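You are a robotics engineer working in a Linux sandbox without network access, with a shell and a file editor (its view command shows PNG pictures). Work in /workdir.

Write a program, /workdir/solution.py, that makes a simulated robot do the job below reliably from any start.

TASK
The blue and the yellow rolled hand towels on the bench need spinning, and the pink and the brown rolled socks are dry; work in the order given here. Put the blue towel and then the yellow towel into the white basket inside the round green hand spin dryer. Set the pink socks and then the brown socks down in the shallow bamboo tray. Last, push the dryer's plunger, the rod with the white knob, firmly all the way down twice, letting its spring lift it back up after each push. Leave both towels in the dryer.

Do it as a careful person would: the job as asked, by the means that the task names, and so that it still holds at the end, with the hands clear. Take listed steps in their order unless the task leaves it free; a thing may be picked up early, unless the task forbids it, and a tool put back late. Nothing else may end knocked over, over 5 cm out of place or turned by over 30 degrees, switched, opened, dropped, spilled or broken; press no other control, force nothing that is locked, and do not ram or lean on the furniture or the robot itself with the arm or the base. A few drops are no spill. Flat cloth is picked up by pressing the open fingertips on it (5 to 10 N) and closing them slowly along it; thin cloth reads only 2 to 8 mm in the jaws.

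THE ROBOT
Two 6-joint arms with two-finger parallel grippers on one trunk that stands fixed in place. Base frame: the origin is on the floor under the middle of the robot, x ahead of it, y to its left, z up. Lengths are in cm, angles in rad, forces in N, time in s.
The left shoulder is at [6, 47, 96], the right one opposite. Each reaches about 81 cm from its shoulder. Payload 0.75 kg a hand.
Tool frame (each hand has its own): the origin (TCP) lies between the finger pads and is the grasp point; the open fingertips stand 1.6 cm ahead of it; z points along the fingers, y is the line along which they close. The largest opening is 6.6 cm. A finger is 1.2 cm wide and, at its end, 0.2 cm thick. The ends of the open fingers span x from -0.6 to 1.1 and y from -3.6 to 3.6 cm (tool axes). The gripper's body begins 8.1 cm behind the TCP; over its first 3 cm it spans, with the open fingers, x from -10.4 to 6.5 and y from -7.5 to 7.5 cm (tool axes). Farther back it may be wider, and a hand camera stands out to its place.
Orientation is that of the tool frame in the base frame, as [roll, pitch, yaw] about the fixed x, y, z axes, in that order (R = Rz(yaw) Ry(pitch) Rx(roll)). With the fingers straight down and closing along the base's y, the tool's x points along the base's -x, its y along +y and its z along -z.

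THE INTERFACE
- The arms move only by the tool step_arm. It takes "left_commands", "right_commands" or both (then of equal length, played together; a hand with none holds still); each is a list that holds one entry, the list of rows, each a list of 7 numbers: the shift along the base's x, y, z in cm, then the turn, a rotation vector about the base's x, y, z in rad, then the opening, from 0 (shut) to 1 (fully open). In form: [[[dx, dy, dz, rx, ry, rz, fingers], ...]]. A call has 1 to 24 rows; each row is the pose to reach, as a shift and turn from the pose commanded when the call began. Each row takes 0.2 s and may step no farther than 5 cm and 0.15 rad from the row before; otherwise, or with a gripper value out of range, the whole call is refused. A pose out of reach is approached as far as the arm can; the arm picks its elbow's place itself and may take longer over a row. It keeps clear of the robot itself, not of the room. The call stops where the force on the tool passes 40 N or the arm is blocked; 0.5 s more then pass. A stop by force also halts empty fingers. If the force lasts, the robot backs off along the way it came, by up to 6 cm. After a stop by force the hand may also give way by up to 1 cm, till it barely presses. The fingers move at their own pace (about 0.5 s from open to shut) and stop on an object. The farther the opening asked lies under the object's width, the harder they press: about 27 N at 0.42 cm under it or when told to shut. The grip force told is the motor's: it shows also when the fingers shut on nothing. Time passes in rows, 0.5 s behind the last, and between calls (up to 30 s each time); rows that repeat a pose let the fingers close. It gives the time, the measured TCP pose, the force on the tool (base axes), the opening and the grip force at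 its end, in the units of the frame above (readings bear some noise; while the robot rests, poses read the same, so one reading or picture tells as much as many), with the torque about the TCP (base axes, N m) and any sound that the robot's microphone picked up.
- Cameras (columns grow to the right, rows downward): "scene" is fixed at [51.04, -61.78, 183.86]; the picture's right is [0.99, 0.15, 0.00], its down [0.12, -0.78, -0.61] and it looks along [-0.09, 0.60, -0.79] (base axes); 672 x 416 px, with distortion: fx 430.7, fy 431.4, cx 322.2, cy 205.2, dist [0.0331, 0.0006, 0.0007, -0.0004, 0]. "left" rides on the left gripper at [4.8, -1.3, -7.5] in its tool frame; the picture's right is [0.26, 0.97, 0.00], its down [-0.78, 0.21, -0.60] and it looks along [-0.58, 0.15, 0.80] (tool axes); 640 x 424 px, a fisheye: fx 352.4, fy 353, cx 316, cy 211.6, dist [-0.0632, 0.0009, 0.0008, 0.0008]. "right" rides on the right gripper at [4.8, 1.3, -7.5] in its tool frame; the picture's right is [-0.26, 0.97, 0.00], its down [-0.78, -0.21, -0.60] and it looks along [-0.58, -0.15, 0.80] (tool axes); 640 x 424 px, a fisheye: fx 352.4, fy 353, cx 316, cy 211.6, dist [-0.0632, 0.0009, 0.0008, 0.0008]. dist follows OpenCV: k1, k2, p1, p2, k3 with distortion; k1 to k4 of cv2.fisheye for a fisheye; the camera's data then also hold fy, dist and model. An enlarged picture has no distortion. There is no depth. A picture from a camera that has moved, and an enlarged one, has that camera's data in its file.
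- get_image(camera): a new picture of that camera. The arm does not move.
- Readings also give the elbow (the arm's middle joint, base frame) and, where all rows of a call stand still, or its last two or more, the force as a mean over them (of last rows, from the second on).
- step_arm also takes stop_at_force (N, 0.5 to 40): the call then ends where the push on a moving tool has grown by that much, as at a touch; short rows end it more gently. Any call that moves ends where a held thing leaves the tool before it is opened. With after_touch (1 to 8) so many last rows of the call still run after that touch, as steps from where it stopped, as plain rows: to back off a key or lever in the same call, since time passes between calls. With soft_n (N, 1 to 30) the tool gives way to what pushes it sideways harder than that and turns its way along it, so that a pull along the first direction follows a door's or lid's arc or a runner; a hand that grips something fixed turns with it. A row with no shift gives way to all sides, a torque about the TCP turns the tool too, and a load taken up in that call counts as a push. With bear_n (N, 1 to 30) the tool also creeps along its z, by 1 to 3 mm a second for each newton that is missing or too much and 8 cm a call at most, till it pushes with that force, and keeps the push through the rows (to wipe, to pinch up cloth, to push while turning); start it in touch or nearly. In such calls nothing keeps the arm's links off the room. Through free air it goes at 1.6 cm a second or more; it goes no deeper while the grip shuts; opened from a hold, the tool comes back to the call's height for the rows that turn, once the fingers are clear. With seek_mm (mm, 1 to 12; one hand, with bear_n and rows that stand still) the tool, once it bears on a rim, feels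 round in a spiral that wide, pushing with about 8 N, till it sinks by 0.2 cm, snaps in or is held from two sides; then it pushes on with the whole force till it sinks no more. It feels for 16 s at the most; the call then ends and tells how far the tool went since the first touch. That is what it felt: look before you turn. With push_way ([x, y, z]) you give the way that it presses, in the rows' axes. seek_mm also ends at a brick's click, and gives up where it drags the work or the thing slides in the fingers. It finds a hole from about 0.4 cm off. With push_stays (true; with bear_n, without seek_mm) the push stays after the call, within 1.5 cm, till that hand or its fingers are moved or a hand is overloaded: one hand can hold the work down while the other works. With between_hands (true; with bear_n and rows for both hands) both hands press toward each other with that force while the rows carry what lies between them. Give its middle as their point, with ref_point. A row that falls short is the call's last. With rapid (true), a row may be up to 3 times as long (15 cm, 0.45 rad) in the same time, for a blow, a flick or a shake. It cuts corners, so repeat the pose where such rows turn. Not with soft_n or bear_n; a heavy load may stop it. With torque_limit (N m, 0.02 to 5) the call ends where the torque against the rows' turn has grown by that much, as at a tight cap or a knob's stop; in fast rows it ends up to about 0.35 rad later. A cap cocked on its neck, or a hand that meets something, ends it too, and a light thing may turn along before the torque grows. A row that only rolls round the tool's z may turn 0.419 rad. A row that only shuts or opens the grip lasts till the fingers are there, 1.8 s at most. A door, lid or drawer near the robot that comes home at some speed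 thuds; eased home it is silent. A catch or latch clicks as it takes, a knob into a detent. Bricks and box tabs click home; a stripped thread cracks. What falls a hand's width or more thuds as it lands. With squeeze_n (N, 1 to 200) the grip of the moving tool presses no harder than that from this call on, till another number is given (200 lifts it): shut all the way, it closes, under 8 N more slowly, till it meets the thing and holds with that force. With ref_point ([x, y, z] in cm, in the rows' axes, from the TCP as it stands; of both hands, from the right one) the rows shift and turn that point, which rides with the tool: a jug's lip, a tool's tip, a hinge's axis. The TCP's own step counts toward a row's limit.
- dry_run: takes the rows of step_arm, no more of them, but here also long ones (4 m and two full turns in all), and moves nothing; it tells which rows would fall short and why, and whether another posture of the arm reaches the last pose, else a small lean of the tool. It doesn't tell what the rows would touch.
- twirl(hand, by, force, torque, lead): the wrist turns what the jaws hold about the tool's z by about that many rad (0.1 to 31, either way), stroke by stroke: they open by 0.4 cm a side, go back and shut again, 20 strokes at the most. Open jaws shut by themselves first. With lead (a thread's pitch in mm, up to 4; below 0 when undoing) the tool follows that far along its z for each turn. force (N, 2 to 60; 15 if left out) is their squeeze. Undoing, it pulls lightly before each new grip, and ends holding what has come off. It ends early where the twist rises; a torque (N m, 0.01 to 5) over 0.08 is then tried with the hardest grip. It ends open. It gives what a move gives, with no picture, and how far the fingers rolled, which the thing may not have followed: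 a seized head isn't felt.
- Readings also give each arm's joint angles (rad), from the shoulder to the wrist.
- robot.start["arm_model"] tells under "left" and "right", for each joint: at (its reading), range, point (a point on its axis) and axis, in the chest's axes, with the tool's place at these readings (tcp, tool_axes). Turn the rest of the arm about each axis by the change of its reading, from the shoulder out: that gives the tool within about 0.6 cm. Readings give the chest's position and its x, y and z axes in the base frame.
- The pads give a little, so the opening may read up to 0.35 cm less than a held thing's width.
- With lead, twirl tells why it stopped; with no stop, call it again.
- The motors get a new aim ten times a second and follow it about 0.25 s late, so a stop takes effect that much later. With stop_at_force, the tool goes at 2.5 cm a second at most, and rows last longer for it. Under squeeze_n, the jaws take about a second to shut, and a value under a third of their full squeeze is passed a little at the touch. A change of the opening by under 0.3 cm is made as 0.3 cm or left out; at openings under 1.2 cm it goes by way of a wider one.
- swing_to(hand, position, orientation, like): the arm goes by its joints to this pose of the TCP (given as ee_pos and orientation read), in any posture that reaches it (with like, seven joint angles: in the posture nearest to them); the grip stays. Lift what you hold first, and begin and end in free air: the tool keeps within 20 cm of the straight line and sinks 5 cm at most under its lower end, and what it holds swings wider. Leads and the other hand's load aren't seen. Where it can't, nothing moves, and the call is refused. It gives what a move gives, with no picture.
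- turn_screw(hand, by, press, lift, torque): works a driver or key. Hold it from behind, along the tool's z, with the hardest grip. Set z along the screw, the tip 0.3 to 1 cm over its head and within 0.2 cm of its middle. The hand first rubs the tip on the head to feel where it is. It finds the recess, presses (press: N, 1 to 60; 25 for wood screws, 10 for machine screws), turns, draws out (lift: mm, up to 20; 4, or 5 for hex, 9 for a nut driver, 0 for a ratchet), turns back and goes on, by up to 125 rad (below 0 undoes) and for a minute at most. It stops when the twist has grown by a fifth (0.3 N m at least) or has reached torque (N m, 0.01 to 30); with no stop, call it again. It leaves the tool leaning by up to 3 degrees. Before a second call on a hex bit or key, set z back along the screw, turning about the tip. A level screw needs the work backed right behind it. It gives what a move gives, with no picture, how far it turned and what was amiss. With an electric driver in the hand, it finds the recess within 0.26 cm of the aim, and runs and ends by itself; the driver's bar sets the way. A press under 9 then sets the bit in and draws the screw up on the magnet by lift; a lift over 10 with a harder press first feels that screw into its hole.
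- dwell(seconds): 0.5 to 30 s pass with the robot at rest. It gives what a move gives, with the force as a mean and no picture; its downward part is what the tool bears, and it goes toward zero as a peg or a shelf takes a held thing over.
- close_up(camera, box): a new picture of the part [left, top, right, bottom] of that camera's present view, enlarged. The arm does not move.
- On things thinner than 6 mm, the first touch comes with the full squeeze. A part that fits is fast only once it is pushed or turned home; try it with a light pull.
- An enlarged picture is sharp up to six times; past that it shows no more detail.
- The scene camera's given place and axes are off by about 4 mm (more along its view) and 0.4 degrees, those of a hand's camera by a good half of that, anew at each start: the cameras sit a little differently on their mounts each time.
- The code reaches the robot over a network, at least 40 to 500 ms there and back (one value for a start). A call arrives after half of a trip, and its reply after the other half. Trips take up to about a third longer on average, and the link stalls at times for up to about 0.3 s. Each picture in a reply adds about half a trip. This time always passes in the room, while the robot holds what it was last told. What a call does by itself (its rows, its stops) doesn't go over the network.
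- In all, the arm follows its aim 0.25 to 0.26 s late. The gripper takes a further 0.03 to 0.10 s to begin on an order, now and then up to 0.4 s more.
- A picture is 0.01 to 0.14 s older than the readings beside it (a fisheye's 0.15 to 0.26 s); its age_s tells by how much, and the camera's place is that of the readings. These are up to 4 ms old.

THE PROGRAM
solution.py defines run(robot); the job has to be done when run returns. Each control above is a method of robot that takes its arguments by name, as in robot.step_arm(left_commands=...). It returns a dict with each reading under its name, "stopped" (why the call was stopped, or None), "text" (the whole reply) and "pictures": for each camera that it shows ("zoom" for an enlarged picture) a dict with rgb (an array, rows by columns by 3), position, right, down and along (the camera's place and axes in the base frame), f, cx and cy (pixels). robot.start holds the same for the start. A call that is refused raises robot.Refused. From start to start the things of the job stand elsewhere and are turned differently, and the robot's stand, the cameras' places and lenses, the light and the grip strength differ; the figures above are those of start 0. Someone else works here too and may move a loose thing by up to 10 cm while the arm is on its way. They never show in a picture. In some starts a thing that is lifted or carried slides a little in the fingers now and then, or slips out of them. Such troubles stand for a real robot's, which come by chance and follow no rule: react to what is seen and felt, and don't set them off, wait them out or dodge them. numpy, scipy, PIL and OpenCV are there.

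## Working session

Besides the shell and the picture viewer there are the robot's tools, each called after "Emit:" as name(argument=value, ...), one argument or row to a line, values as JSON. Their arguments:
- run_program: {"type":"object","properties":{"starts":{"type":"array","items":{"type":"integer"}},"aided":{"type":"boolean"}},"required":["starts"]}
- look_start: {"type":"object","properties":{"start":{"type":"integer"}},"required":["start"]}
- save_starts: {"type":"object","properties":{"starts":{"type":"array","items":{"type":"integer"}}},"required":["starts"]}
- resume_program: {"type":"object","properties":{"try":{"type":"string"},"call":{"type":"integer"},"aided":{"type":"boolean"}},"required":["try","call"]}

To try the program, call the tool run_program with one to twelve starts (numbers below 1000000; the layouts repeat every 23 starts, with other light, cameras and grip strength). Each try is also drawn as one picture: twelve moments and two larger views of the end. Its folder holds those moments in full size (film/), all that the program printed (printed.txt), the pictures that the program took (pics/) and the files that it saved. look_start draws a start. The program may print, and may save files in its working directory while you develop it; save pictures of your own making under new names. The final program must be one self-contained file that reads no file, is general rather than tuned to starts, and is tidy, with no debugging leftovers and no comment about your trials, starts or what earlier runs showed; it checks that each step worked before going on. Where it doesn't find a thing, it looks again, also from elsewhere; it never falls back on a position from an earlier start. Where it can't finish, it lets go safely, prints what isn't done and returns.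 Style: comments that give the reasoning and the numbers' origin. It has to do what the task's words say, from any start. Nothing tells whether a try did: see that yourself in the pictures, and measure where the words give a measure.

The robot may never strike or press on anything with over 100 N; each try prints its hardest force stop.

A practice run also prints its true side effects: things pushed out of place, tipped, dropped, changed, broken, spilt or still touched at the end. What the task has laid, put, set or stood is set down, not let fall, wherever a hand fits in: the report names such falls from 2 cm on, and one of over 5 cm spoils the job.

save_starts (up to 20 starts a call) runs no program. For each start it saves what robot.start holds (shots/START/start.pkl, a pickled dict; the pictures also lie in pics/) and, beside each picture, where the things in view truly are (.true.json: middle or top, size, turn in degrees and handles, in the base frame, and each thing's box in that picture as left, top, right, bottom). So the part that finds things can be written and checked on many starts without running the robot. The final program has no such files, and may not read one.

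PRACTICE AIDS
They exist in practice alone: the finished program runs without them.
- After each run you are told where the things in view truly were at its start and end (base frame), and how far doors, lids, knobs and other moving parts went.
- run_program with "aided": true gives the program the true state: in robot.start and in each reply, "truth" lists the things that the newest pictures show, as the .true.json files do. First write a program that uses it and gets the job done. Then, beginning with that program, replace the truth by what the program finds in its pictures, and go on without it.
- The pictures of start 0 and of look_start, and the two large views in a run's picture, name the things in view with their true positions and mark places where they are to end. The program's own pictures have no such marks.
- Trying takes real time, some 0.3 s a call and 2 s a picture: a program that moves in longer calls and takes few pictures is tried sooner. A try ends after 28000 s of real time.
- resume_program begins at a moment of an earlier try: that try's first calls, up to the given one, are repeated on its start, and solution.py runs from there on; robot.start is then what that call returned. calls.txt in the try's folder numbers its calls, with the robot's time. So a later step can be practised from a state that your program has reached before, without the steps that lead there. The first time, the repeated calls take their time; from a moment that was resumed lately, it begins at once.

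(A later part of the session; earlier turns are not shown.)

```bash
cd /workdir/dev; wc -l src/*.py; cat src/00_head.py src/10_picture.py
```

```text
  122 src/00_head.py
  138 src/10_picture.py
  254 src/20_find.py
  154 src/30_model.py
  302 src/40_plan.py
  154 src/50_arm.py
  595 src/60_job.py
 1719 total
"""Load a hand spin dryer with two towels, put two sock rolls in a tray, and pump the dryer twice.

Lengths are in cm, forces in N, and angles in rad unless a name or comment says degrees.
"""
from collections import namedtuple
from types import SimpleNamespace

import cv2
import numpy as np
from scipy.optimize import least_squares
from scipy.spatial.transform import Rotation

UP = np.array([0.0, 0.0, 1.0])

# The things of the job, as measured in enlarged pictures.
BENCH_Z = 85.0
TUB_RADIUS, TUB_FOOT_RADIUS, TUB_TOP = 13.0, 12.5, 105.0
BASKET_RADIUS, BASKET_TOP = 11.0, 103.0
BASKET_FLOOR_RADIUS, BASKET_FLOOR = 10.0, 90.2
PLUNGER_OFFSET, PLUNGER_TRAVEL = 16.5, 7.0      # from the tub's axis; from rest to its stop
KNOB_RADIUS, KNOB_THICKNESS, KNOB_TOP = 3.0, 2.0, 107.5
HOUSING_HALF, HOUSING_TOP = 3.5, 97.5           # the green block that carries the plunger
TRAY_HALF, TRAY_FLOOR, TRAY_TOP = np.array([10.0, 7.5]), 85.4, 86.8
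ROLL_SIZE = {"blue": (2.1, 6.25), "yellow": (2.1, 6.25),     # radius, half length
             "pink": (2.75, 4.25), "brown": (2.75, 4.25)}


def unit(v):
    return v / np.linalg.norm(v, axis=-1, keepdims=True)


def heading(angle):
    """The level unit vector at this angle from the base's x."""
    angle = np.asarray(angle, float)
    return np.stack([np.cos(angle), np.sin(angle), np.zeros_like(angle)], -1)


def bearing(v):
    return np.arctan2(v[..., 1], v[..., 0])


def turn(rotation_vector):
    return Rotation.from_rotvec(rotation_vector).as_matrix()


def turn_between(start, end):
    """The rotation vector, in base axes, that takes one orientation to another."""
    return Rotation.from_matrix(end @ np.swapaxes(start, -1, -2)).as_rotvec()


def about(axis, angle):
    """Rotation matrices about the x (0), y (1) or z (2) axis, for an array of angles."""
    angle = np.asarray(angle, float)
    i, j = (axis + 1) % 3, (axis + 2) % 3
    m = np.zeros(angle.shape + (3, 3))
    m[..., axis, axis] = 1
    m[..., i, i] = m[..., j, j] = np.cos(angle)
    m[..., j, i] = np.sin(angle)
    m[..., i, j] = -np.sin(angle)
    return m


class Cylinder:
    """A roll, the tub or the knob; `foot` is the radius at the end that the axis points away from."""

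    def __init__(self, centre, axis, radius, half, foot=None):
        self.centre, self.axis = np.array(centre, float), unit(np.array(axis, float))
        self.radius, self.half = radius, half
        self.foot = radius if foot is None else foot

    def moved(self, centre, axis=None):
        return Cylinder(centre, self.axis if axis is None else axis, self.radius, self.half, self.foot)

    def core(self):
        """Five points along the axis, well within the body."""
        return self.centre + np.outer(np.linspace(-1, 1, 5), (self.half - 1.5) * self.axis)

    def ray_gap(self, origin, rays):
        """How far each ray passes outside (+) or inside (-) the outline.

        A convex body is the meet of its tangent planes, so this is the largest distance
        to a tangent plane among those that run parallel to the ray.
        """
        cos = rays @ self.axis
        along = self.axis - cos[:, None] * rays
        sin = np.maximum(np.linalg.norm(along, axis=1), 1e-6)
        along /= sin[:, None]
        offset = origin - self.centre
        u, v = along @ offset, np.abs(np.cross(rays, along) @ offset)
        phi = np.linspace(0, np.pi, 37)
        axial = sin[:, None] * np.cos(phi)
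        radial = np.sqrt(1 - np.minimum(axial ** 2, 1))
        support = np.maximum(self.half * axial + self.radius * radial,
                             -self.half * axial + self.foot * radial)
        return (u[:, None] * np.cos(phi) + v[:, None] * np.sin(phi) - support).max(1)

    def distance(self, points):
        """Signed distance of points from the surface."""
        offset = points - self.centre
        along = offset @ self.axis
        across = np.sqrt(np.maximum((offset ** 2).sum(-1) - along ** 2, 0))
        return corner_distance(across - self.radius, np.abs(along) - self.half)


def corner_distance(a, b):
    """Signed distance from a body, given the distances from two of its faces that meet squarely."""
    return np.hypot(np.maximum(a, 0), np.maximum(b, 0)) + np.minimum(np.maximum(a, b), 0)


def lying_roll(colour, xy, angle, floor=BENCH_Z):
    radius, half = ROLL_SIZE[colour]
    return Cylinder([xy[0], xy[1], floor + radius], heading(angle), radius, half)


def standing_tub(xy):
    return Cylinder([xy[0], xy[1], (TUB_TOP + BENCH_Z) / 2], UP, TUB_RADIUS,
                    (TUB_TOP - BENCH_Z) / 2, TUB_FOOT_RADIUS)


def raised_knob(xy):
    return Cylinder([xy[0], xy[1], KNOB_TOP - KNOB_THICKNESS / 2], UP, KNOB_RADIUS, KNOB_THICKNESS / 2 - 0.2)


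# ---------------------------------------------------------------- pictures

# The bench in neutral light: red, and green and blue as shares of it (hue 33 degrees, saturation 0.38).
WOOD_TONE = (0.6, 0.829, 0.62)


class Picture:
    """A camera picture with its geometry and its pixels sorted by colour."""

    def __init__(self, data, tones):
        self.rgb = np.asarray(data["rgb"])
        self.size = np.array(self.rgb.shape[1::-1])
        self.origin = np.array(data["position"], float)
        self.axes = np.array([data["right"], data["down"], data["along"]], float).T
        self.focal = np.array([data["f"], data.get("fy", data["f"])])
        self.middle = np.array([data["cx"], data["cy"]])
        self.fisheye = data.get("model") == "fisheye"
        self.dist = np.array(data.get("dist", np.zeros(4)), float)
        self.masks = colour_masks(self.rgb, tones)

    def _distort(self, r):
        k = self.dist if self.fisheye else self.dist[:2]
        return r * (1 + sum(c * r ** (2 * n + 2) for n, c in enumerate(k)))

    def project(self, points):
        local = (np.asarray(points, float) - self.origin) @ self.axes
        off_axis = np.maximum(np.hypot(local[..., 0], local[..., 1]), 1e-9)
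        r = np.minimum(np.arctan2(off_axis, local[..., 2]), 1.5)
        r = self._distort(r if self.fisheye else np.minimum(np.tan(r), 2.0))
        return self.middle + self.focal * local[..., :2] * (r / off_axis)[..., None]

    def rays(self, pixels):
        flat = (np.asarray(pixels, float) - self.middle) / self.focal
        seen = np.maximum(np.linalg.norm(flat, axis=-1, keepdims=True), 1e-9)
        r = seen
        for _ in range(8):
            r = r * seen / self._distort(r)
        angle = r if self.fisheye else np.arctan(r)
        return np.concatenate([flat / seen * np.sin(angle), np.cos(angle)], -1) @ self.axes.T

    def on_level(self, pixels, z):
        rays = self.rays(pixels)
        return self.origin + rays * (z - self.origin[2]) / np.minimum(rays[..., 2:], -1e-3)

    def sample(self, image, points, outside=0):
        """The image's values where these points show."""
        pixels = np.round(self.project(points)).astype(int)
        inside = ((pixels >= 0) & (pixels < self.size)).all(-1)
        pixels = np.clip(pixels, 0, self.size - 1)
        return np.where(inside, image[pixels[..., 1], pixels[..., 0]], outside)

    def any_of(self, names):
        return np.any([self.masks[name] for name in names], axis=0)

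    def hide_fingers(self, position, axes, width):
        """The glossy fingers mirror the colours near them, so they are blanked by their known shape."""
        corners = np.array([[x, y, z] for x0, x1, thick, z in ((-0.2, 0.9, 0.2, 1.6), (-1.7, 2.0, 1.3, -2.2),
                                                               (-2.7, 3.0, 2.2, -5.0), (-2.7, 2.8, 2.2, -6.6))
                            for x in (x0, x1) for y in (width / 2, width / 2 + thick)])
        covered = np.zeros(self.rgb.shape[:2], np.uint8)
        for sign in (1, -1):
            pixels = self.project(position + (corners * [1, sign, 1]) @ axes.T)
            cv2.fillConvexPoly(covered, cv2.convexHull(np.round(pixels).astype(np.int32)), 1)
        covered = cv2.dilate(covered, np.ones((17, 17), np.uint8)) > 0
        self.masks = {name: mask | covered if name == "black" else mask & ~covered
                      for name, mask in self.masks.items()}

    def shift(self, pivot, offset, twist):
        """Turn the camera about a point and then move it."""
        self.origin = pivot + offset + turn(twist) @ (self.origin - pivot)
        self.axes = turn(twist) @ self.axes

    def blobs(self, colour, least=25):
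        """The patches of a colour, largest first, each as a mask and its middle pixel."""
        count, labels, stats, middles = cv2.connectedComponentsWithStats(self.masks[colour].astype(np.uint8))
        order = sorted(range(1, count), key=lambda n: -stats[n, cv2.CC_STAT_AREA])
        return [(labels == n, middles[n]) for n in order[:25] if stats[n, cv2.CC_STAT_AREA] >= least]

    def outline(self, mask, hiders, inside, count=100):
        """Rays through the mask's edges that face away from the pixel `inside`,
        except where the picture's frame or a hider makes that edge."""
        contours, _ = cv2.findContours(mask.astype(np.uint8), cv2.RETR_EXTERNAL, cv2.CHAIN_APPROX_NONE)
        if not contours:
            return np.zeros((0, 3))
        edge = np.concatenate(contours)[:, 0]
        hidden = self.any_of(hiders).astype(np.uint8)
        hidden[[0, -1]] = hidden[:, [0, -1]] = 1
        hidden = cv2.dilate(hidden, np.ones((9, 9), np.uint8))
        beyond = np.round(edge + 4 * unit(edge - inside + 1e-6)).astype(int).clip(0, self.size - 1)
        edge = edge[(hidden[edge[:, 1], edge[:, 0]] == 0) & ~mask[beyond[:, 1], beyond[:, 0]]]
        return self.rays(edge[::len(edge) // count + 1])


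def colour_masks(rgb, tones):
    """Sort the pixels by hue, after using the bench's wood to take out the camera's colour cast.

    `tones` gathers the wood's colour from all of this camera's pictures, since one that is full of shade
    or of a warmly lit wall would mislead.
    """
    image = cv2.GaussianBlur(rgb.astype(np.float32) / 255, (0, 0), 1.0)
    hue, sat, value = cv2.split(cv2.cvtColor(image, cv2.COLOR_RGB2HSV))
    wood = (hue > 24) & (hue < 44) & (sat > 0.25) & (sat < 0.55) & (value > 0.35) & (value < 0.97)
    if wood.mean() > 0.02:
        red, green, blue = np.median(image[wood], axis=0)
        tones.append((red, green / red, blue / red))
    level, green, blue = np.median(tones or [WOOD_TONE], axis=0)
    image *= np.float32([1, WOOD_TONE[1] / green, WOOD_TONE[2] / blue])
    hue, sat, value = cv2.split(cv2.cvtColor(image, cv2.COLOR_RGB2HSV))
    hue = (hue + 60) % 360 - 60                 # degrees; keeps pink in one piece
    chroma, value = sat * value / level, value / level
    # In shade, wood and brown wool both grow more saturated and turn by some degrees toward yellow.
    warm = hue - 15 * (sat - 0.4)
    coloured = chroma > 0.08
    # The yellow towel keeps a hue of 44 degrees and more; wood comes up to that in deep shade only.
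    yellowish = (hue > 41.5 + 12 * np.maximum(0.9 - value, 0)) & (hue < 65)
    masks = {
        "green": coloured & (hue > 68) & (hue < 135) & (sat > 0.42),
        "blue": coloured & (hue > 182) & (hue < 235) & (sat > 0.33),
        "pink": coloured & (hue > -45) & (hue < 5) & (sat > 0.2) & (value > 0.3),
        "yellow": yellowish & (sat > 0.26) & (value > 0.3 + np.maximum(0.6 - sat, 0) * 1.8),
        "brown": coloured & (warm > 8) & (warm < 26) & (sat > 0.25) & (chroma > 0.11) & (value < 1.0),
        "wood": (warm > 27) & (warm < 41) & ~yellowish & (sat > 0.2) & (value > 0.4),
        "white": (sat < 0.2) & (value > 0.7),
        "black": (value < 0.4) & (chroma < 0.1),
    }
    # Opening removes the thin fringes where two other colours blend.
    masks = {name: morph(mask, cv2.MORPH_OPEN, 5) for name, mask in masks.items()}
    # Closing bridges the shaded spiral in the yellow towel's end, which has the colour of wood.
    masks["yellow"] = morph(masks["yellow"], cv2.MORPH_CLOSE, 11)
    masks["wood"] &= ~masks["yellow"]
    return masks


def morph(mask, operation, size):
    kernel = cv2.getStructuringElement(cv2.MORPH_ELLIPSE, (size, size))
    return cv2.morphologyEx(mask.astype(np.uint8), operation, kernel) > 0
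```

```bash
cd /workdir/dev; cat src/30_model.py
```

```text
# ---------------------------------------------------------------- the arms' geometry

SIDES = ("left", "right")
OPENING, FINGERTIP = 6.6, 1.6
CAMERA = {"left": np.array([4.8, -1.3, -7.5]), "right": np.array([4.8, 1.3, -7.5])}      # in the tool frame
# Link lengths and joint ranges as robot.start["arm_model"] gives them. The upper arm is cranked
# by CRANK, so the elbow is straight at that angle; it is kept 0.22 rad short of straight.
SHOULDER = {"left": np.array([6.0, 47.0, 96.0]), "right": np.array([6.0, -47.0, 96.0])}
UPPER_ARM, FOREARM, WRIST_TO_TCP, CRANK = 30.59, 30.0, 19.97, 0.196
JOINT_LOW = np.array([-2.0, -1.2, CRANK + 0.22, -2.6, 0.25, -2.95])     # joint 5: clear of the wrist's singularity
JOINT_HIGH = np.array([2.0, 1.17, 2.6, 2.6, 2.12, 2.95])


def forward(side, joints):
    """The TCP, the tool's axes, the wrist and the elbow, for an array of joint angles."""
    q = np.moveaxis(np.asarray(joints, float), -1, 0)
    waist = about(2, q[0])
    elbow = SHOULDER[side] + UPPER_ARM * (waist @ about(1, q[1] + CRANK))[..., 2]
    forearm = waist @ about(1, q[1] + q[2]) @ about(2, q[3])
    wrist = elbow + FOREARM * forearm[..., 2]
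    axes = forearm @ about(1, q[4]) @ about(2, q[5])
    return wrist + WRIST_TO_TCP * axes[..., 2], axes, wrist, elbow


def inverse(side, position, axes):
    """Joint angles with the elbow up, and by how much (cm, or tenths of a rad) the pose is beyond the arm."""
    wrist = position - WRIST_TO_TCP * axes[..., 2] - SHOULDER[side]
    span = np.linalg.norm(wrist, axis=-1)
    bend = np.arccos(np.clip((span ** 2 - UPPER_ARM ** 2 - FOREARM ** 2) / (2 * UPPER_ARM * FOREARM), -1, 1))
    waist = bearing(wrist)
    shoulder = (np.arccos(wrist[..., 2] / span) - CRANK
                - np.arctan2(FOREARM * np.sin(bend), UPPER_ARM + FOREARM * np.cos(bend)))
    rest = np.swapaxes(about(2, waist) @ about(1, shoulder + bend + CRANK), -1, -2) @ axes
    joints = np.stack([waist, shoulder, bend + CRANK, np.arctan2(rest[..., 1, 2], rest[..., 0, 2]),
                       np.arccos(np.clip(rest[..., 2, 2], -1, 1)),
                       np.arctan2(rest[..., 2, 1], -rest[..., 2, 0])], -1)
    beyond = np.abs(joints - np.clip(joints, JOINT_LOW, JOINT_HIGH)).sum(-1)
    return joints, 10 * beyond + np.maximum(span - UPPER_ARM - FOREARM, 0)


def finger_spheres(width):
    """Spheres (x, y, z, radius in the tool frame) that cover both fingers, measured from their outline."""
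    one = np.array([[0.25, 0.1, 1.15, 0.5], [0.2, 0.3, 0.0, 0.8], [0.1, 0.5, -1.4, 1.1],
                    [-0.8, 0.8, -3.2, 1.1], [0.8, 0.8, -3.2, 1.1], [-1.6, 1.0, -5.3, 1.3], [1.6, 1.0, -5.3, 1.3]])
    one[:, 1] += width / 2
    return np.concatenate([one, one * [1, -1, 1, 1]])


def palm_spheres(side):
    """The same for the rail, the motors, the camera block (at -x) and the fisheye (at +x)."""
    rail = [[0, y, -8.2, 2.0] for y in (-6.0, -3.5, 3.5, 6.0)]
    return np.array(rail + [[0, 0, -9.8, 3.4], [0, 0, -12.5, 3.6], [0, 0, -15.5, 4.0],
                            [-4.8, 0, -12.0, 1.8], [-8.6, -0.9, -11.6, 2.5], [-8.6, 0.9, -11.6, 2.5],
                            [5.3, 1.4 if side == "right" else -1.4, -8.2, 1.4]])


class Body:
    """One arm as spheres: the roll that it holds (given in the tool frame), fingers, palm and links."""

    FOREARM_RADII = np.array([3.6, 3.5, 3.6, 4.0, 3.8, 3.2, 3.0, 3.0, 3.4, 4.0])    # from the wrist back

    def __init__(self, arm, width, load=None):
        self.side, self.shift, self.twist, self.easy_bend = arm.side, arm.shift, arm.twist, arm.easy_bend
        held = np.zeros((0, 4)) if load is None else np.insert(
            roll_spheres(load.centre, load.axis, load.radius, load.half), 3, load.radius, axis=1)
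        hand = np.concatenate([held, finger_spheres(width), palm_spheres(arm.side)])
        self.local = hand[:, :3]
        self.radii = np.concatenate([hand[:, 3], self.FOREARM_RADII, [3.5, 3.5]]).astype(np.float32)
        # 0 for the roll, 1 for the fingers, 2 for the rest.
        self.part = np.searchsorted([len(held), len(held) + 14], np.arange(len(self.radii)), "right")

    def joints_for(self, position, axes):
        return inverse(self.side, position - self.shift, self.twist.T @ axes)

    def centres(self, joints):
        tcp, axes, _, elbow = forward(self.side, joints)
        tcp, axes, elbow = (tcp + self.shift)[..., None, :], self.twist @ axes, (elbow + self.shift)[..., None, :]
        wrist = tcp - WRIST_TO_TCP * axes[..., None, :, 2]
        return np.concatenate([
            tcp + self.local @ np.swapaxes(axes, -1, -2),
            wrist + (elbow - wrist) * np.linspace(0, 1, len(self.FOREARM_RADII))[:, None],
            elbow + (SHOULDER[self.side] - elbow) * np.array([[0.2], [0.4]])], -2).astype(np.float32)

    def crowding(self, joints, obstacles, room):
        """A cost for having less than the wanted `room`, and for folding the arm onto itself."""
        centres = self.centres(joints)
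        # The camera block stands 8.4 cm ahead of the wrist and 8.6 cm beside the tool's axis.
        bend, roll = joints[..., 4], joints[..., 5]
        block_to_forearm = np.sqrt(np.maximum(
            8.4 ** 2 + 8.6 ** 2 - np.maximum(-8.4 * np.cos(bend) - 8.6 * np.sin(bend) * np.cos(roll), 0) ** 2, 0))
        hand_to_waist = np.linalg.norm((centres[..., :len(self.local), :] - SHOULDER[self.side])[..., :2], axis=-1)
        return (sum(lack(gaps, wanted[self.part], weight)
                    for gaps, wanted, weight in zip(obstacles.gaps(centres, self.radii), room, (1, 2, 4)))
                + 3 * np.maximum(7.5 - block_to_forearm, 0) ** 2 + np.maximum(16 - hand_to_waist.min(-1), 0) ** 2)

    def cost_at(self, position, axes, obstacles, room):
        joints, excess = self.joints_for(position, axes)
        straightness = np.maximum(self.easy_bend - joints[..., 2], 0)
        return 30 * excess + 10 * straightness ** 2 + self.crowding(joints, obstacles, room)


def roll_spheres(centre, axis, radius, half):
    """The centres of five spheres of the roll's own radius."""
    return centre[..., None, :] + axis[..., None, :] * (half - radius / 2) * np.linspace(-1, 1, 5)[:, None]


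def sphere_distance(points, centres, radii):
    """Each point's distance from the nearest of these spheres."""
    squares = ((points ** 2).sum(-1)[..., None] + (centres ** 2).sum(-1)[..., None, :]
               - 2 * points @ np.swapaxes(centres, -1, -2))
    return (np.sqrt(np.maximum(squares, 0)) - radii).min(-1)


def lack(gaps, wanted, weight):
    """The cost of the worst gap: mild for a tight one, steep for an overlap."""
    return weight * np.maximum(wanted - gaps, 0).max(-1) ** 2 + 15 * np.maximum(np.minimum(wanted, 0) - gaps, 0).max(-1)


class Obstacles:
    """What an arm has to keep clear of, as distances from its spheres."""

    def __init__(self, tub, plunger_bearing, tray, rolls, other_arm=None, knob=True):
        self.tub, self.tray, self.rolls, self.other_arm, self.knob = tub[:2], tray, rolls, other_arm, knob
        self.outward = heading(plunger_bearing)[:2]
        # The appliances stand behind the things of the job, so nothing reaches far past these.
        self.back = max([tub[0] + TUB_RADIUS, tray[0] + TRAY_HALF[1]] + [r.centre[0] for r in rolls]) + 12

    def gaps(self, points, radii):
        """Each sphere's distance from the rigid things, from the light ones, and from the floor under it."""
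        x, y, z = points[..., 0] - self.tub[0], points[..., 1] - self.tub[1], points[..., 2]
        r = np.hypot(x, y)
        taper = (BASKET_RADIUS - BASKET_FLOOR_RADIUS) / (BASKET_TOP - BASKET_FLOOR)
        inner = BASKET_FLOOR_RADIUS + taper * (np.minimum(z, BASKET_TOP) - BASKET_FLOOR) - 0.2
        rigid = np.minimum(corner_distance(np.maximum(inner - r, r - TUB_RADIUS), z - BASKET_TOP),
                           corner_distance(np.abs(r - TUB_RADIUS + 0.3) - 0.3, z - TUB_TOP))
        along, across = x * self.outward[0] + y * self.outward[1], y * self.outward[0] - x * self.outward[1]
        from_rod = np.hypot(along - PLUNGER_OFFSET, across)
        rigid = np.minimum(rigid, corner_distance(from_rod - 1.3 * HOUSING_HALF, z - HOUSING_TOP))
        if self.knob:
            rigid = np.minimum(rigid, corner_distance(from_rod - KNOB_RADIUS, z - KNOB_TOP))
        # The drain spout stands 4.4 cm out of the tub's foot, opposite the plunger.
        spout = corner_distance(np.hypot(along + 15, across) - 2.3, z - BENCH_Z - 4)
        rigid = np.minimum(rigid, self.back - points[..., 0])
        if self.other_arm is not None:
            rigid = np.minimum(rigid, sphere_distance(points, *self.other_arm))
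        in_tray = np.abs((points[..., :2] - self.tray[:2]) @ about(2, self.tray[2])[:2, :2]) - TRAY_HALF
        from_edge = corner_distance(in_tray[..., 0], in_tray[..., 1])
        light = np.minimum(spout, corner_distance(np.abs(from_edge + 0.3) - 0.3, z - TRAY_TOP))
        for roll in self.rolls:
            light = np.minimum(light, roll.distance(points))
        floor = np.where(r < TUB_RADIUS, BASKET_FLOOR, np.where(from_edge < 0, TRAY_FLOOR, BENCH_Z))
        return rigid - radii, light - radii, z - floor - radii
```

```bash
cd /workdir/dev; cat src/40_plan.py
```

```text
# ---------------------------------------------------------------- planning

# The room wanted from rigid things, light things and the floor (rows) for the held roll, the fingers
# and the rest of the arm (columns). The soft arm stops within 1 cm of its aim and trails by 2 cm on the way.
WORKING_ROOM = np.array([[1.2, 1.2, 3.0], [1.5, 1.0, 1.5], [-9.0, 0.5, 2.0]], np.float32)
GRASPING_ROOM = np.array([[1.2, 1.2, 3.0], [1.5, 1.0, 1.5], [-9.0, 0.4, 1.2]], np.float32)
HOVERING_ROOM = np.array([[2.5, 3.0, 3.0], [2.5, 2.5, 3.0], [3.0, 3.0, 3.0]], np.float32)
TRAVELLING_ROOM = np.array([[3.5, 4.0, 4.0], [3.0, 3.0, 3.0], [3.0, 3.0, 3.0]], np.float32)
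LOOKING_ROOM = np.array([[7.0] * 3, [8.0] * 3, [15.0] * 3], np.float32)
HOPELESS = 30.0         # a plan's cost from which it is out of reach or runs into something
AWKWARD = 8.0           # a grasp's cost from which the hand lies flat or is cramped
RELAY_COST = 4.0        # laying a roll down on the way is worth avoiding at the price of a slightly awkward grasp
RAKING_WIDTH = 1.5      # the fingers' gap for drawing a roll along with both tips
RANDOM = np.random.default_rng(0)


def minimise(cost, bounds, near=None, count=4000):
    """A random search that narrows around its best samples; `cost` takes one array for each variable.
    With `near`, an earlier plan is only adjusted."""
    low, high = np.array(bounds, float).T
    size = high - low
    if near is None:
        # A third of the samples are drawn toward the middle of the bounds, where the plain solutions lie.
        pull = np.minimum(RANDOM.uniform(0, 3, (count, 1)), 1)
        samples = (low + high) / 2 + pull * size * RANDOM.uniform(-0.5, 0.5, (count, len(low)))
    else:
        samples = np.clip(near + size * 0.04 * RANDOM.normal(size=(300, len(low))), low, high)
        samples[0] = near

    def costs_of(values):
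        return cost(*values.T) + (0 if near is None else 30 * (((values - near) / size) ** 2).sum(1))

    costs = costs_of(samples)
    for spread in 0.1 * 0.68 ** np.arange(0 if near is None else 3, 9):
        best = np.argsort(costs)[:16]
        fresh = np.clip(np.repeat(samples[best], 20, 0) + size * spread * RANDOM.normal(size=(320, len(low))), low, high)
        samples, costs = np.concatenate([samples[best], fresh]), np.concatenate([costs[best], costs_of(fresh)])
    return samples[costs.argmin()], costs.min()


def beyond(value, limit):
    return np.maximum(np.abs(value) - limit, 0)


def drawn_back(position, axes, distance):
    return position - np.asarray(distance)[..., None] * axes[..., 2], axes


class Hold(namedtuple("Hold", "offset rise pitch")):
    """How a roll sits in the fingers: the TCP's offset along its axis and rise above it, and the tool's pitch."""

    def tool_pose(self, centre, frame, lean):
        """The TCP and axes for a roll that runs along the frame's x, with the hand leaning about the roll."""
        frame = frame @ about(0, np.pi + lean)
        offset, rise = np.asarray(self.offset)[..., None], np.asarray(self.rise)[..., None]
        return centre + offset * frame[..., 0] - rise * frame[..., 2], frame @ about(1, self.pitch)

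    def load(self, colour):
        """The roll in the tool frame."""
        back = about(1, -self.pitch)
        return Cylinder(back @ [-self.offset, 0, self.rise], back[:, 0], *ROLL_SIZE[colour])


def plan_view(arm, target, tub, obstacles, tried=()):
    """A pose from which the hand's camera looks steeply at a point, from none of the directions tried."""
    body = arm.body()

    def sight(azimuth, slant):
        return about(2, azimuth) @ about(1, np.pi - slant)

    def pose(azimuth, slant, spin, distance):
        # The fingers leave the picture free around the line 0.45 rad from the tool's z.
        frame = sight(azimuth, slant)
        axes = frame @ about(2, spin) @ about(1, 0.45)
        return target - np.asarray(distance)[..., None] * frame[..., 2] - axes @ CAMERA[arm.side], axes

    def cost(azimuth, slant, spin, distance):
        position, axes = pose(azimuth, slant, spin, distance)
        rays = sight(azimuth, slant)[..., 2]
        total = body.cost_at(position, axes, obstacles, LOOKING_ROOM) + 3 * slant ** 2 + ((distance - 34) / 8) ** 2
        total += 0.3 * ((body.joints_for(position, axes)[0] - arm.joints) ** 2).sum(1)
        if tub.distance(target) > 0:
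            behind_tub = tub.distance(target - rays[:, None] * np.arange(8, 40, 4)[:, None]).min(1)
            total += 0.2 * np.maximum(7 - behind_tub, 0) ** 2
            spacing = 0.6
        else:
            # The tub's rim hides the near part of the basket's floor unless the view is almost straight down.
            at_rim = target + rays * (TUB_TOP - target[2]) / rays[:, 2:] - tub.centre
            total += 0.25 * beyond(np.hypot(at_rim[:, 0], at_rim[:, 1]), 3) ** 2
            spacing = 0.25
        return total + sum(12 * np.maximum(1 - np.linalg.norm(rays - ray, axis=1) / spacing, 0) for ray in tried)

    values, total = minimise(cost, [(-3.5, 3.5), (0, 1.1), (-3.5, 3.5), (26, 55)])
    return SimpleNamespace(cost=total, pose=pose(*values), ray=sight(*values[:2])[:, 2])


class Grasping:
    """Ways to grasp a lying roll that runs along the bearing `way`."""

    def __init__(self, arm, radius, obstacles):
        self.body, self.obstacles, self.slack = Body(arm, OPENING), obstacles, OPENING / 2 - radius - 0.25

    def poses(self, centre, way, skew, lean, offset, rise, pitch):
        """The poses with the roll squeezed, with the open fingers round it, and over it.

        A leaning hand keeps its lower finger close to the roll, since the bench leaves that finger no other room.
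        """
        position, axes = Hold(0, rise, pitch).tool_pose(centre + np.asarray(offset)[..., None] * heading(way),
                                                        about(2, way + skew), lean)
        aside = self.slack * np.clip((np.abs(lean) - 0.25) / 0.4, 0, 1) * np.sign(axes[..., 2, 1])
        around = position + np.asarray(aside)[..., None] * axes[..., 1], axes
        return (position, axes), around, drawn_back(*around, np.minimum(8 / np.abs(axes[..., 2, 2]), 10))

    def cost(self, centre, way, skew, lean, offset, rise, pitch):
        """Best is an upright hand, square to the roll and at its middle."""
        _, around, hover = self.poses(centre, way, skew, lean, offset, rise, pitch)
        return (self.body.cost_at(*around, self.obstacles, GRASPING_ROOM) + self.body.cost_at(*hover, self.obstacles, WORKING_ROOM)
                + 4 * lean ** 2 + 1.5 * pitch ** 2 + 20 * skew ** 2 + 3 * (rise - 0.2) ** 2 + 0.15 * offset ** 2)


def plan_grasp(arm, roll, obstacles, way, near=None):
    """A grasp across the lying roll, with the tool's x roughly along the bearing `way`."""
    grasping, reach = Grasping(arm, roll.radius, obstacles), roll.half - 1.5
    way = bearing(roll.axis * np.sign(roll.axis @ heading(way)))
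    values, total = minimise(lambda *values: grasping.cost(roll.centre, way, *values),
                             [(-0.45, 0.45), (-0.8, 0.8), (-reach, reach), (0, 1.0), (-1.3, 1.3)], near)
    shut, pose, hover = grasping.poses(roll.centre, way, *values)
    hold = Hold(*values[2:])
    clear = roll.radius / max(np.cos(hold.pitch), 0.6) + FINGERTIP + 0.8 - hold.rise
    # Fingertips that hardly get past the roll's axis squeeze it out.
    shallow = FINGERTIP - hold.rise < 0.75
    return SimpleNamespace(cost=total, values=values, way=way, hold=hold, shallow=shallow,
                           shut=shut, pose=pose, poised=drawn_back(*pose, clear), hover=hover)


def plan_rake(arm, roll, obstacles, near=None):
    """How nearly shut fingers can reach over a far roll, dent its top and draw it toward the arm."""
    body = Body(arm, RAKING_WIDTH)
    across = np.cross(roll.axis, UP)
    outward = across * np.sign(across @ (roll.centre - SHOULDER[arm.side]))

    def poses(skew, tilt, spin, offset, over, height, stroke):
        axes = about(2, bearing(-outward) + skew) @ about(0, np.pi) @ about(1, -tilt) @ about(2, spin)
        tip = roll.centre + np.stack([offset, over, height], -1) @ [roll.axis, outward, UP]
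        start, end = (drawn_back(p, axes, FINGERTIP) for p in (tip, tip - np.multiply.outer(stroke, outward)))
        return drawn_back(*start, 10), (start[0] + UP * 3, axes), start, end

    def cost(skew, tilt, spin, offset, over, height, stroke):
        hover, above, start, end = poses(skew, tilt, spin, offset, over, height, stroke)
        gaps = roll.distance(body.centres(body.joints_for(*start)[0])) - body.radii
        drawn = roll.centre - np.multiply.outer(stroke, outward)
        rigid, light, _ = obstacles.gaps(roll_spheres(drawn, roll.axis, roll.radius, roll.half), roll.radius)
        return (sum(body.cost_at(*pose, obstacles, GRASPING_ROOM) for pose in (hover, above, start, end)) / 2
                + 20 * (gaps[:, body.part == 1].min(1) + 0.7) ** 2 + lack(gaps[:, body.part == 2], 1.0, 4)
                + lack(rigid, 4.0, 1) + lack(light, 2.0, 2)
                + 2 * height + np.maximum(3 - over, 0) + 0.3 * offset ** 2 + 2 * skew ** 2 + spin ** 2 + 0.5 * (10 - stroke))

    values, total = minimise(cost, [(-1.2, 1.2), (0.2, 1.3), (-1.2, 1.2), (-3.5, 3.5), (1.0, 5.0), (0, 2.5), (3, 10)], near)
    hover, above, start, end = poses(*values)
    return SimpleNamespace(cost=total, values=values, hover=hover, above=above, start=start, end=end)


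def release_width(colour):
    """Wide enough to free the roll; a wider hand has less room in the basket."""
    return min(2 * ROLL_SIZE[colour][0] + 1.0, OPENING)


class Laying:
    """Ways to lay a held roll down at (x, y) from a point of a floor.

    The pitch may differ somewhat from the hold's: the roll pivots in the soft pinch as its lower end lands.
    """

    def __init__(self, arm, colour, hold, origin, obstacles):
        self.body, self.hold, self.obstacles = Body(arm, release_width(colour)), hold, obstacles
        self.radius, self.half = ROLL_SIZE[colour]
        self.origin = origin + UP * self.radius

    def centre(self, x, y):
        return self.origin + np.stack([x, y, 0 * x], -1)

    def poses(self, x, y, yaw, lean, pitch):
        position, axes = self.hold._replace(pitch=pitch).tool_pose(self.centre(x, y) + UP * 0.3, about(2, yaw), lean)
        # A leaning hand that rose straight up would roll the roll away with its lower finger.
        return (position, axes), (position - 4 * (axes @ about(1, -pitch))[..., 2], axes)

    def cost(self, x, y, yaw, lean, pitch):
        down, above = self.poses(x, y, yaw, lean, pitch)
        rigid, light, _ = self.obstacles.gaps(roll_spheres(self.centre(x, y), heading(yaw), self.radius, self.half),
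                                              self.radius)
        pivoting = pitch - self.hold.pitch
        return (np.maximum(*(self.body.cost_at(*pose, self.obstacles, WORKING_ROOM) for pose in (down, above)))
                + lack(rigid, 1.2, 1) + lack(light, 1.5, 2) + 2 * lean ** 2 + 5 * pivoting ** 2 + 30 * beyond(pivoting, 0.45))

    def best(self, cost, reach, further_bounds, near, count):
        """The plan of least `cost`, which takes the five variables above and further ones."""
        values, total = minimise(cost, [(-reach, reach), (-reach, reach), (-3.5, 3.5), (-0.6, 0.6), (-1.0, 1.0),
                                        *further_bounds], near, count)
        down, above = self.poses(*values[:5])
        return SimpleNamespace(cost=total, values=values, pose=down, above=above,
                               roll=Cylinder(self.centre(*values[:2]), heading(values[2]), self.radius, self.half))


def plan_release(arm, colour, hold, site, obstacles, near=None):
    """Where and how to lay a held roll down within a site; the first of a pair leaves a place beside it."""
    laying = Laying(arm, colour, hold, site.middle, obstacles)

    def cost(x, y, yaw, lean, pitch, next_lean):
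        total = laying.cost(x, y, yaw, lean, pitch)
        if site.empty:
            across = y * np.cos(yaw) - x * np.sin(yaw)
            beside = laying.cost(x + 2 * across * np.sin(yaw), y - 2 * across * np.cos(yaw), yaw, next_lean, pitch)
            total = (total + beside) / 2 + 4 * np.maximum(laying.radius + 1.1 - np.abs(across), 0) ** 2
        return total + 0.02 * (x ** 2 + y ** 2)

    return laying.best(cost, site.reach, [(-0.6, 0.6)], near, 4000)


def plan_relay(giver, taker, colour, hold, site, obstacles, near=None):
    """Where on the bench one hand can lay a held roll down so that the `taker` gets a good grasp on it."""
    laying = Laying(giver, colour, hold, site.middle, obstacles)
    grasping = Grasping(taker, laying.radius, obstacles)

    def cost(x, y, yaw, lean, pitch, flip, taker_lean, offset, taker_pitch):
        centre = laying.centre(x, y)
        total = (laying.cost(x, y, yaw, lean, pitch)
                 + grasping.cost(centre, yaw + np.pi * (flip > 0), 0, taker_lean, offset, 0.2, taker_pitch))
        # The roll may land a little off, and a steeply pitched hand has little room in the basket.
        light = obstacles.gaps(roll_spheres(centre, heading(yaw), laying.radius, laying.half), laying.radius)[1]
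        return total + lack(light, 3.0, 0.5) + 6 * beyond(taker_pitch, 0.5) ** 2

    return laying.best(cost, site.reach, [(-1, 1), (-0.6, 0.6), (-3, 3), (-1.0, 1.0)], near, 12000)


def plan_entry(arm, release, height, obstacles):
    """A pose at about this height over the place of release, turned as little from it as the reach allows."""
    body = arm.body()

    def pose(x, y, z, rx, ry):
        return (np.stack([x, y, z], -1) + [*release.pose[0][:2], height],
                about(0, rx) @ about(1, ry) @ release.pose[1])

    def cost(x, y, z, rx, ry):
        return (body.cost_at(*pose(x, y, z, rx, ry), obstacles, HOVERING_ROOM)
                + 0.05 * (x ** 2 + y ** 2) + 0.2 * z ** 2 + 5 * (rx ** 2 + ry ** 2))

    return pose(*minimise(cost, [(-8, 8), (-8, 8), (-2, 5), (-0.9, 0.9), (-0.9, 0.9)], count=1000)[0])


def plan_push(arm, knob_top, obstacles):
    """The tool's axes for pushing the knob down with shut fingers, and how far beside its middle they press.

    At the end of the stroke the fingers stand in the 3.5 cm between the rod and the tub's wall. One that
    came to rest on the rim would feel like the plunger's stop, so they keep more room than elsewhere.
    """
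    body = Body(arm, 0.0)

    def pose(yaw, pitch, x, y, height):
        return drawn_back(knob_top + np.stack([x, y, 0 * x + height], -1),
                          about(2, yaw) @ about(0, np.pi) @ about(1, pitch), FINGERTIP)

    def cost(yaw, pitch, x, y):
        over, down = (pose(yaw, pitch, x, y, height) for height in (5, -PLUNGER_TRAVEL))
        joints = body.joints_for(*down)[0]
        rigid = obstacles.gaps(body.centres(joints), body.radii)[0]
        return (sum(body.cost_at(*end, obstacles, WORKING_ROOM) for end in (over, down))
                + lack(rigid[:, body.part == 1], 2.5, 2) + 6 * pitch ** 2 + (x ** 2 + y ** 2) ** 2
                + 0.1 * ((joints - arm.joints) ** 2).sum(1))

    values, total = minimise(cost, [(-3.5, 3.5), (-0.9, 0.9), (-1.1, 1.1), (-1.1, 1.1)], count=2000)
    return SimpleNamespace(cost=total, axes=pose(*values, 0)[1], aside=np.append(values[2:], 0))


def plan_route(body, start, goal, obstacles):
    """Joint angles along a short curve that keeps clear of things, and the deepest overlap on it.

    The curve is the straight one in the joints, bent at its first and its last third.
    """
    def curve(bends, count):
        t = np.linspace(0, 1, count)[:, None]
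        return np.clip(start + (goal - start) * t + 6.75 * t * (1 - t) * (
            bends[..., None, :6] * (1 - t) + bends[..., None, 6:] * t),
            np.minimum(JOINT_LOW, start), np.maximum(JOINT_HIGH, start))

    def cost(*bends, count=16):
        joints = curve(np.stack(bends, -1), count)
        lengths = (np.linalg.norm(np.diff(forward(body.side, joints)[0], axis=1), axis=-1)
                   + 5 * np.linalg.norm(np.diff(joints, axis=1), axis=-1))
        crowding = body.crowding(joints, obstacles, TRAVELLING_ROOM)
        return (lengths * (0.25 + (crowding[:, 1:] + crowding[:, :-1]) / 2)).sum(1) + 3 * np.square(bends).sum(0)

    bends = np.zeros(12)
    if body.crowding(curve(bends, 30), obstacles, TRAVELLING_ROOM).max() > 0.3:
        limits = np.array([0.3, 0.5, 0.6, 0.4, 0.6, 0.4] * 2)
        # The search samples each curve coarsely, so its result has to hold up on finer samples.
        options = np.linspace(0, 1, 5)[:, None] * minimise(cost, np.stack([-limits, limits], 1), count=1000)[0]
        bends = options[cost(*options.T, count=60).argmin()]
    joints = curve(bends, 60)
    gaps = np.min(obstacles.gaps(body.centres(joints), body.radii), axis=(0, 2))
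    return joints, max(min(gaps[0], gaps[-1], 0) - gaps.min(), 0)
```

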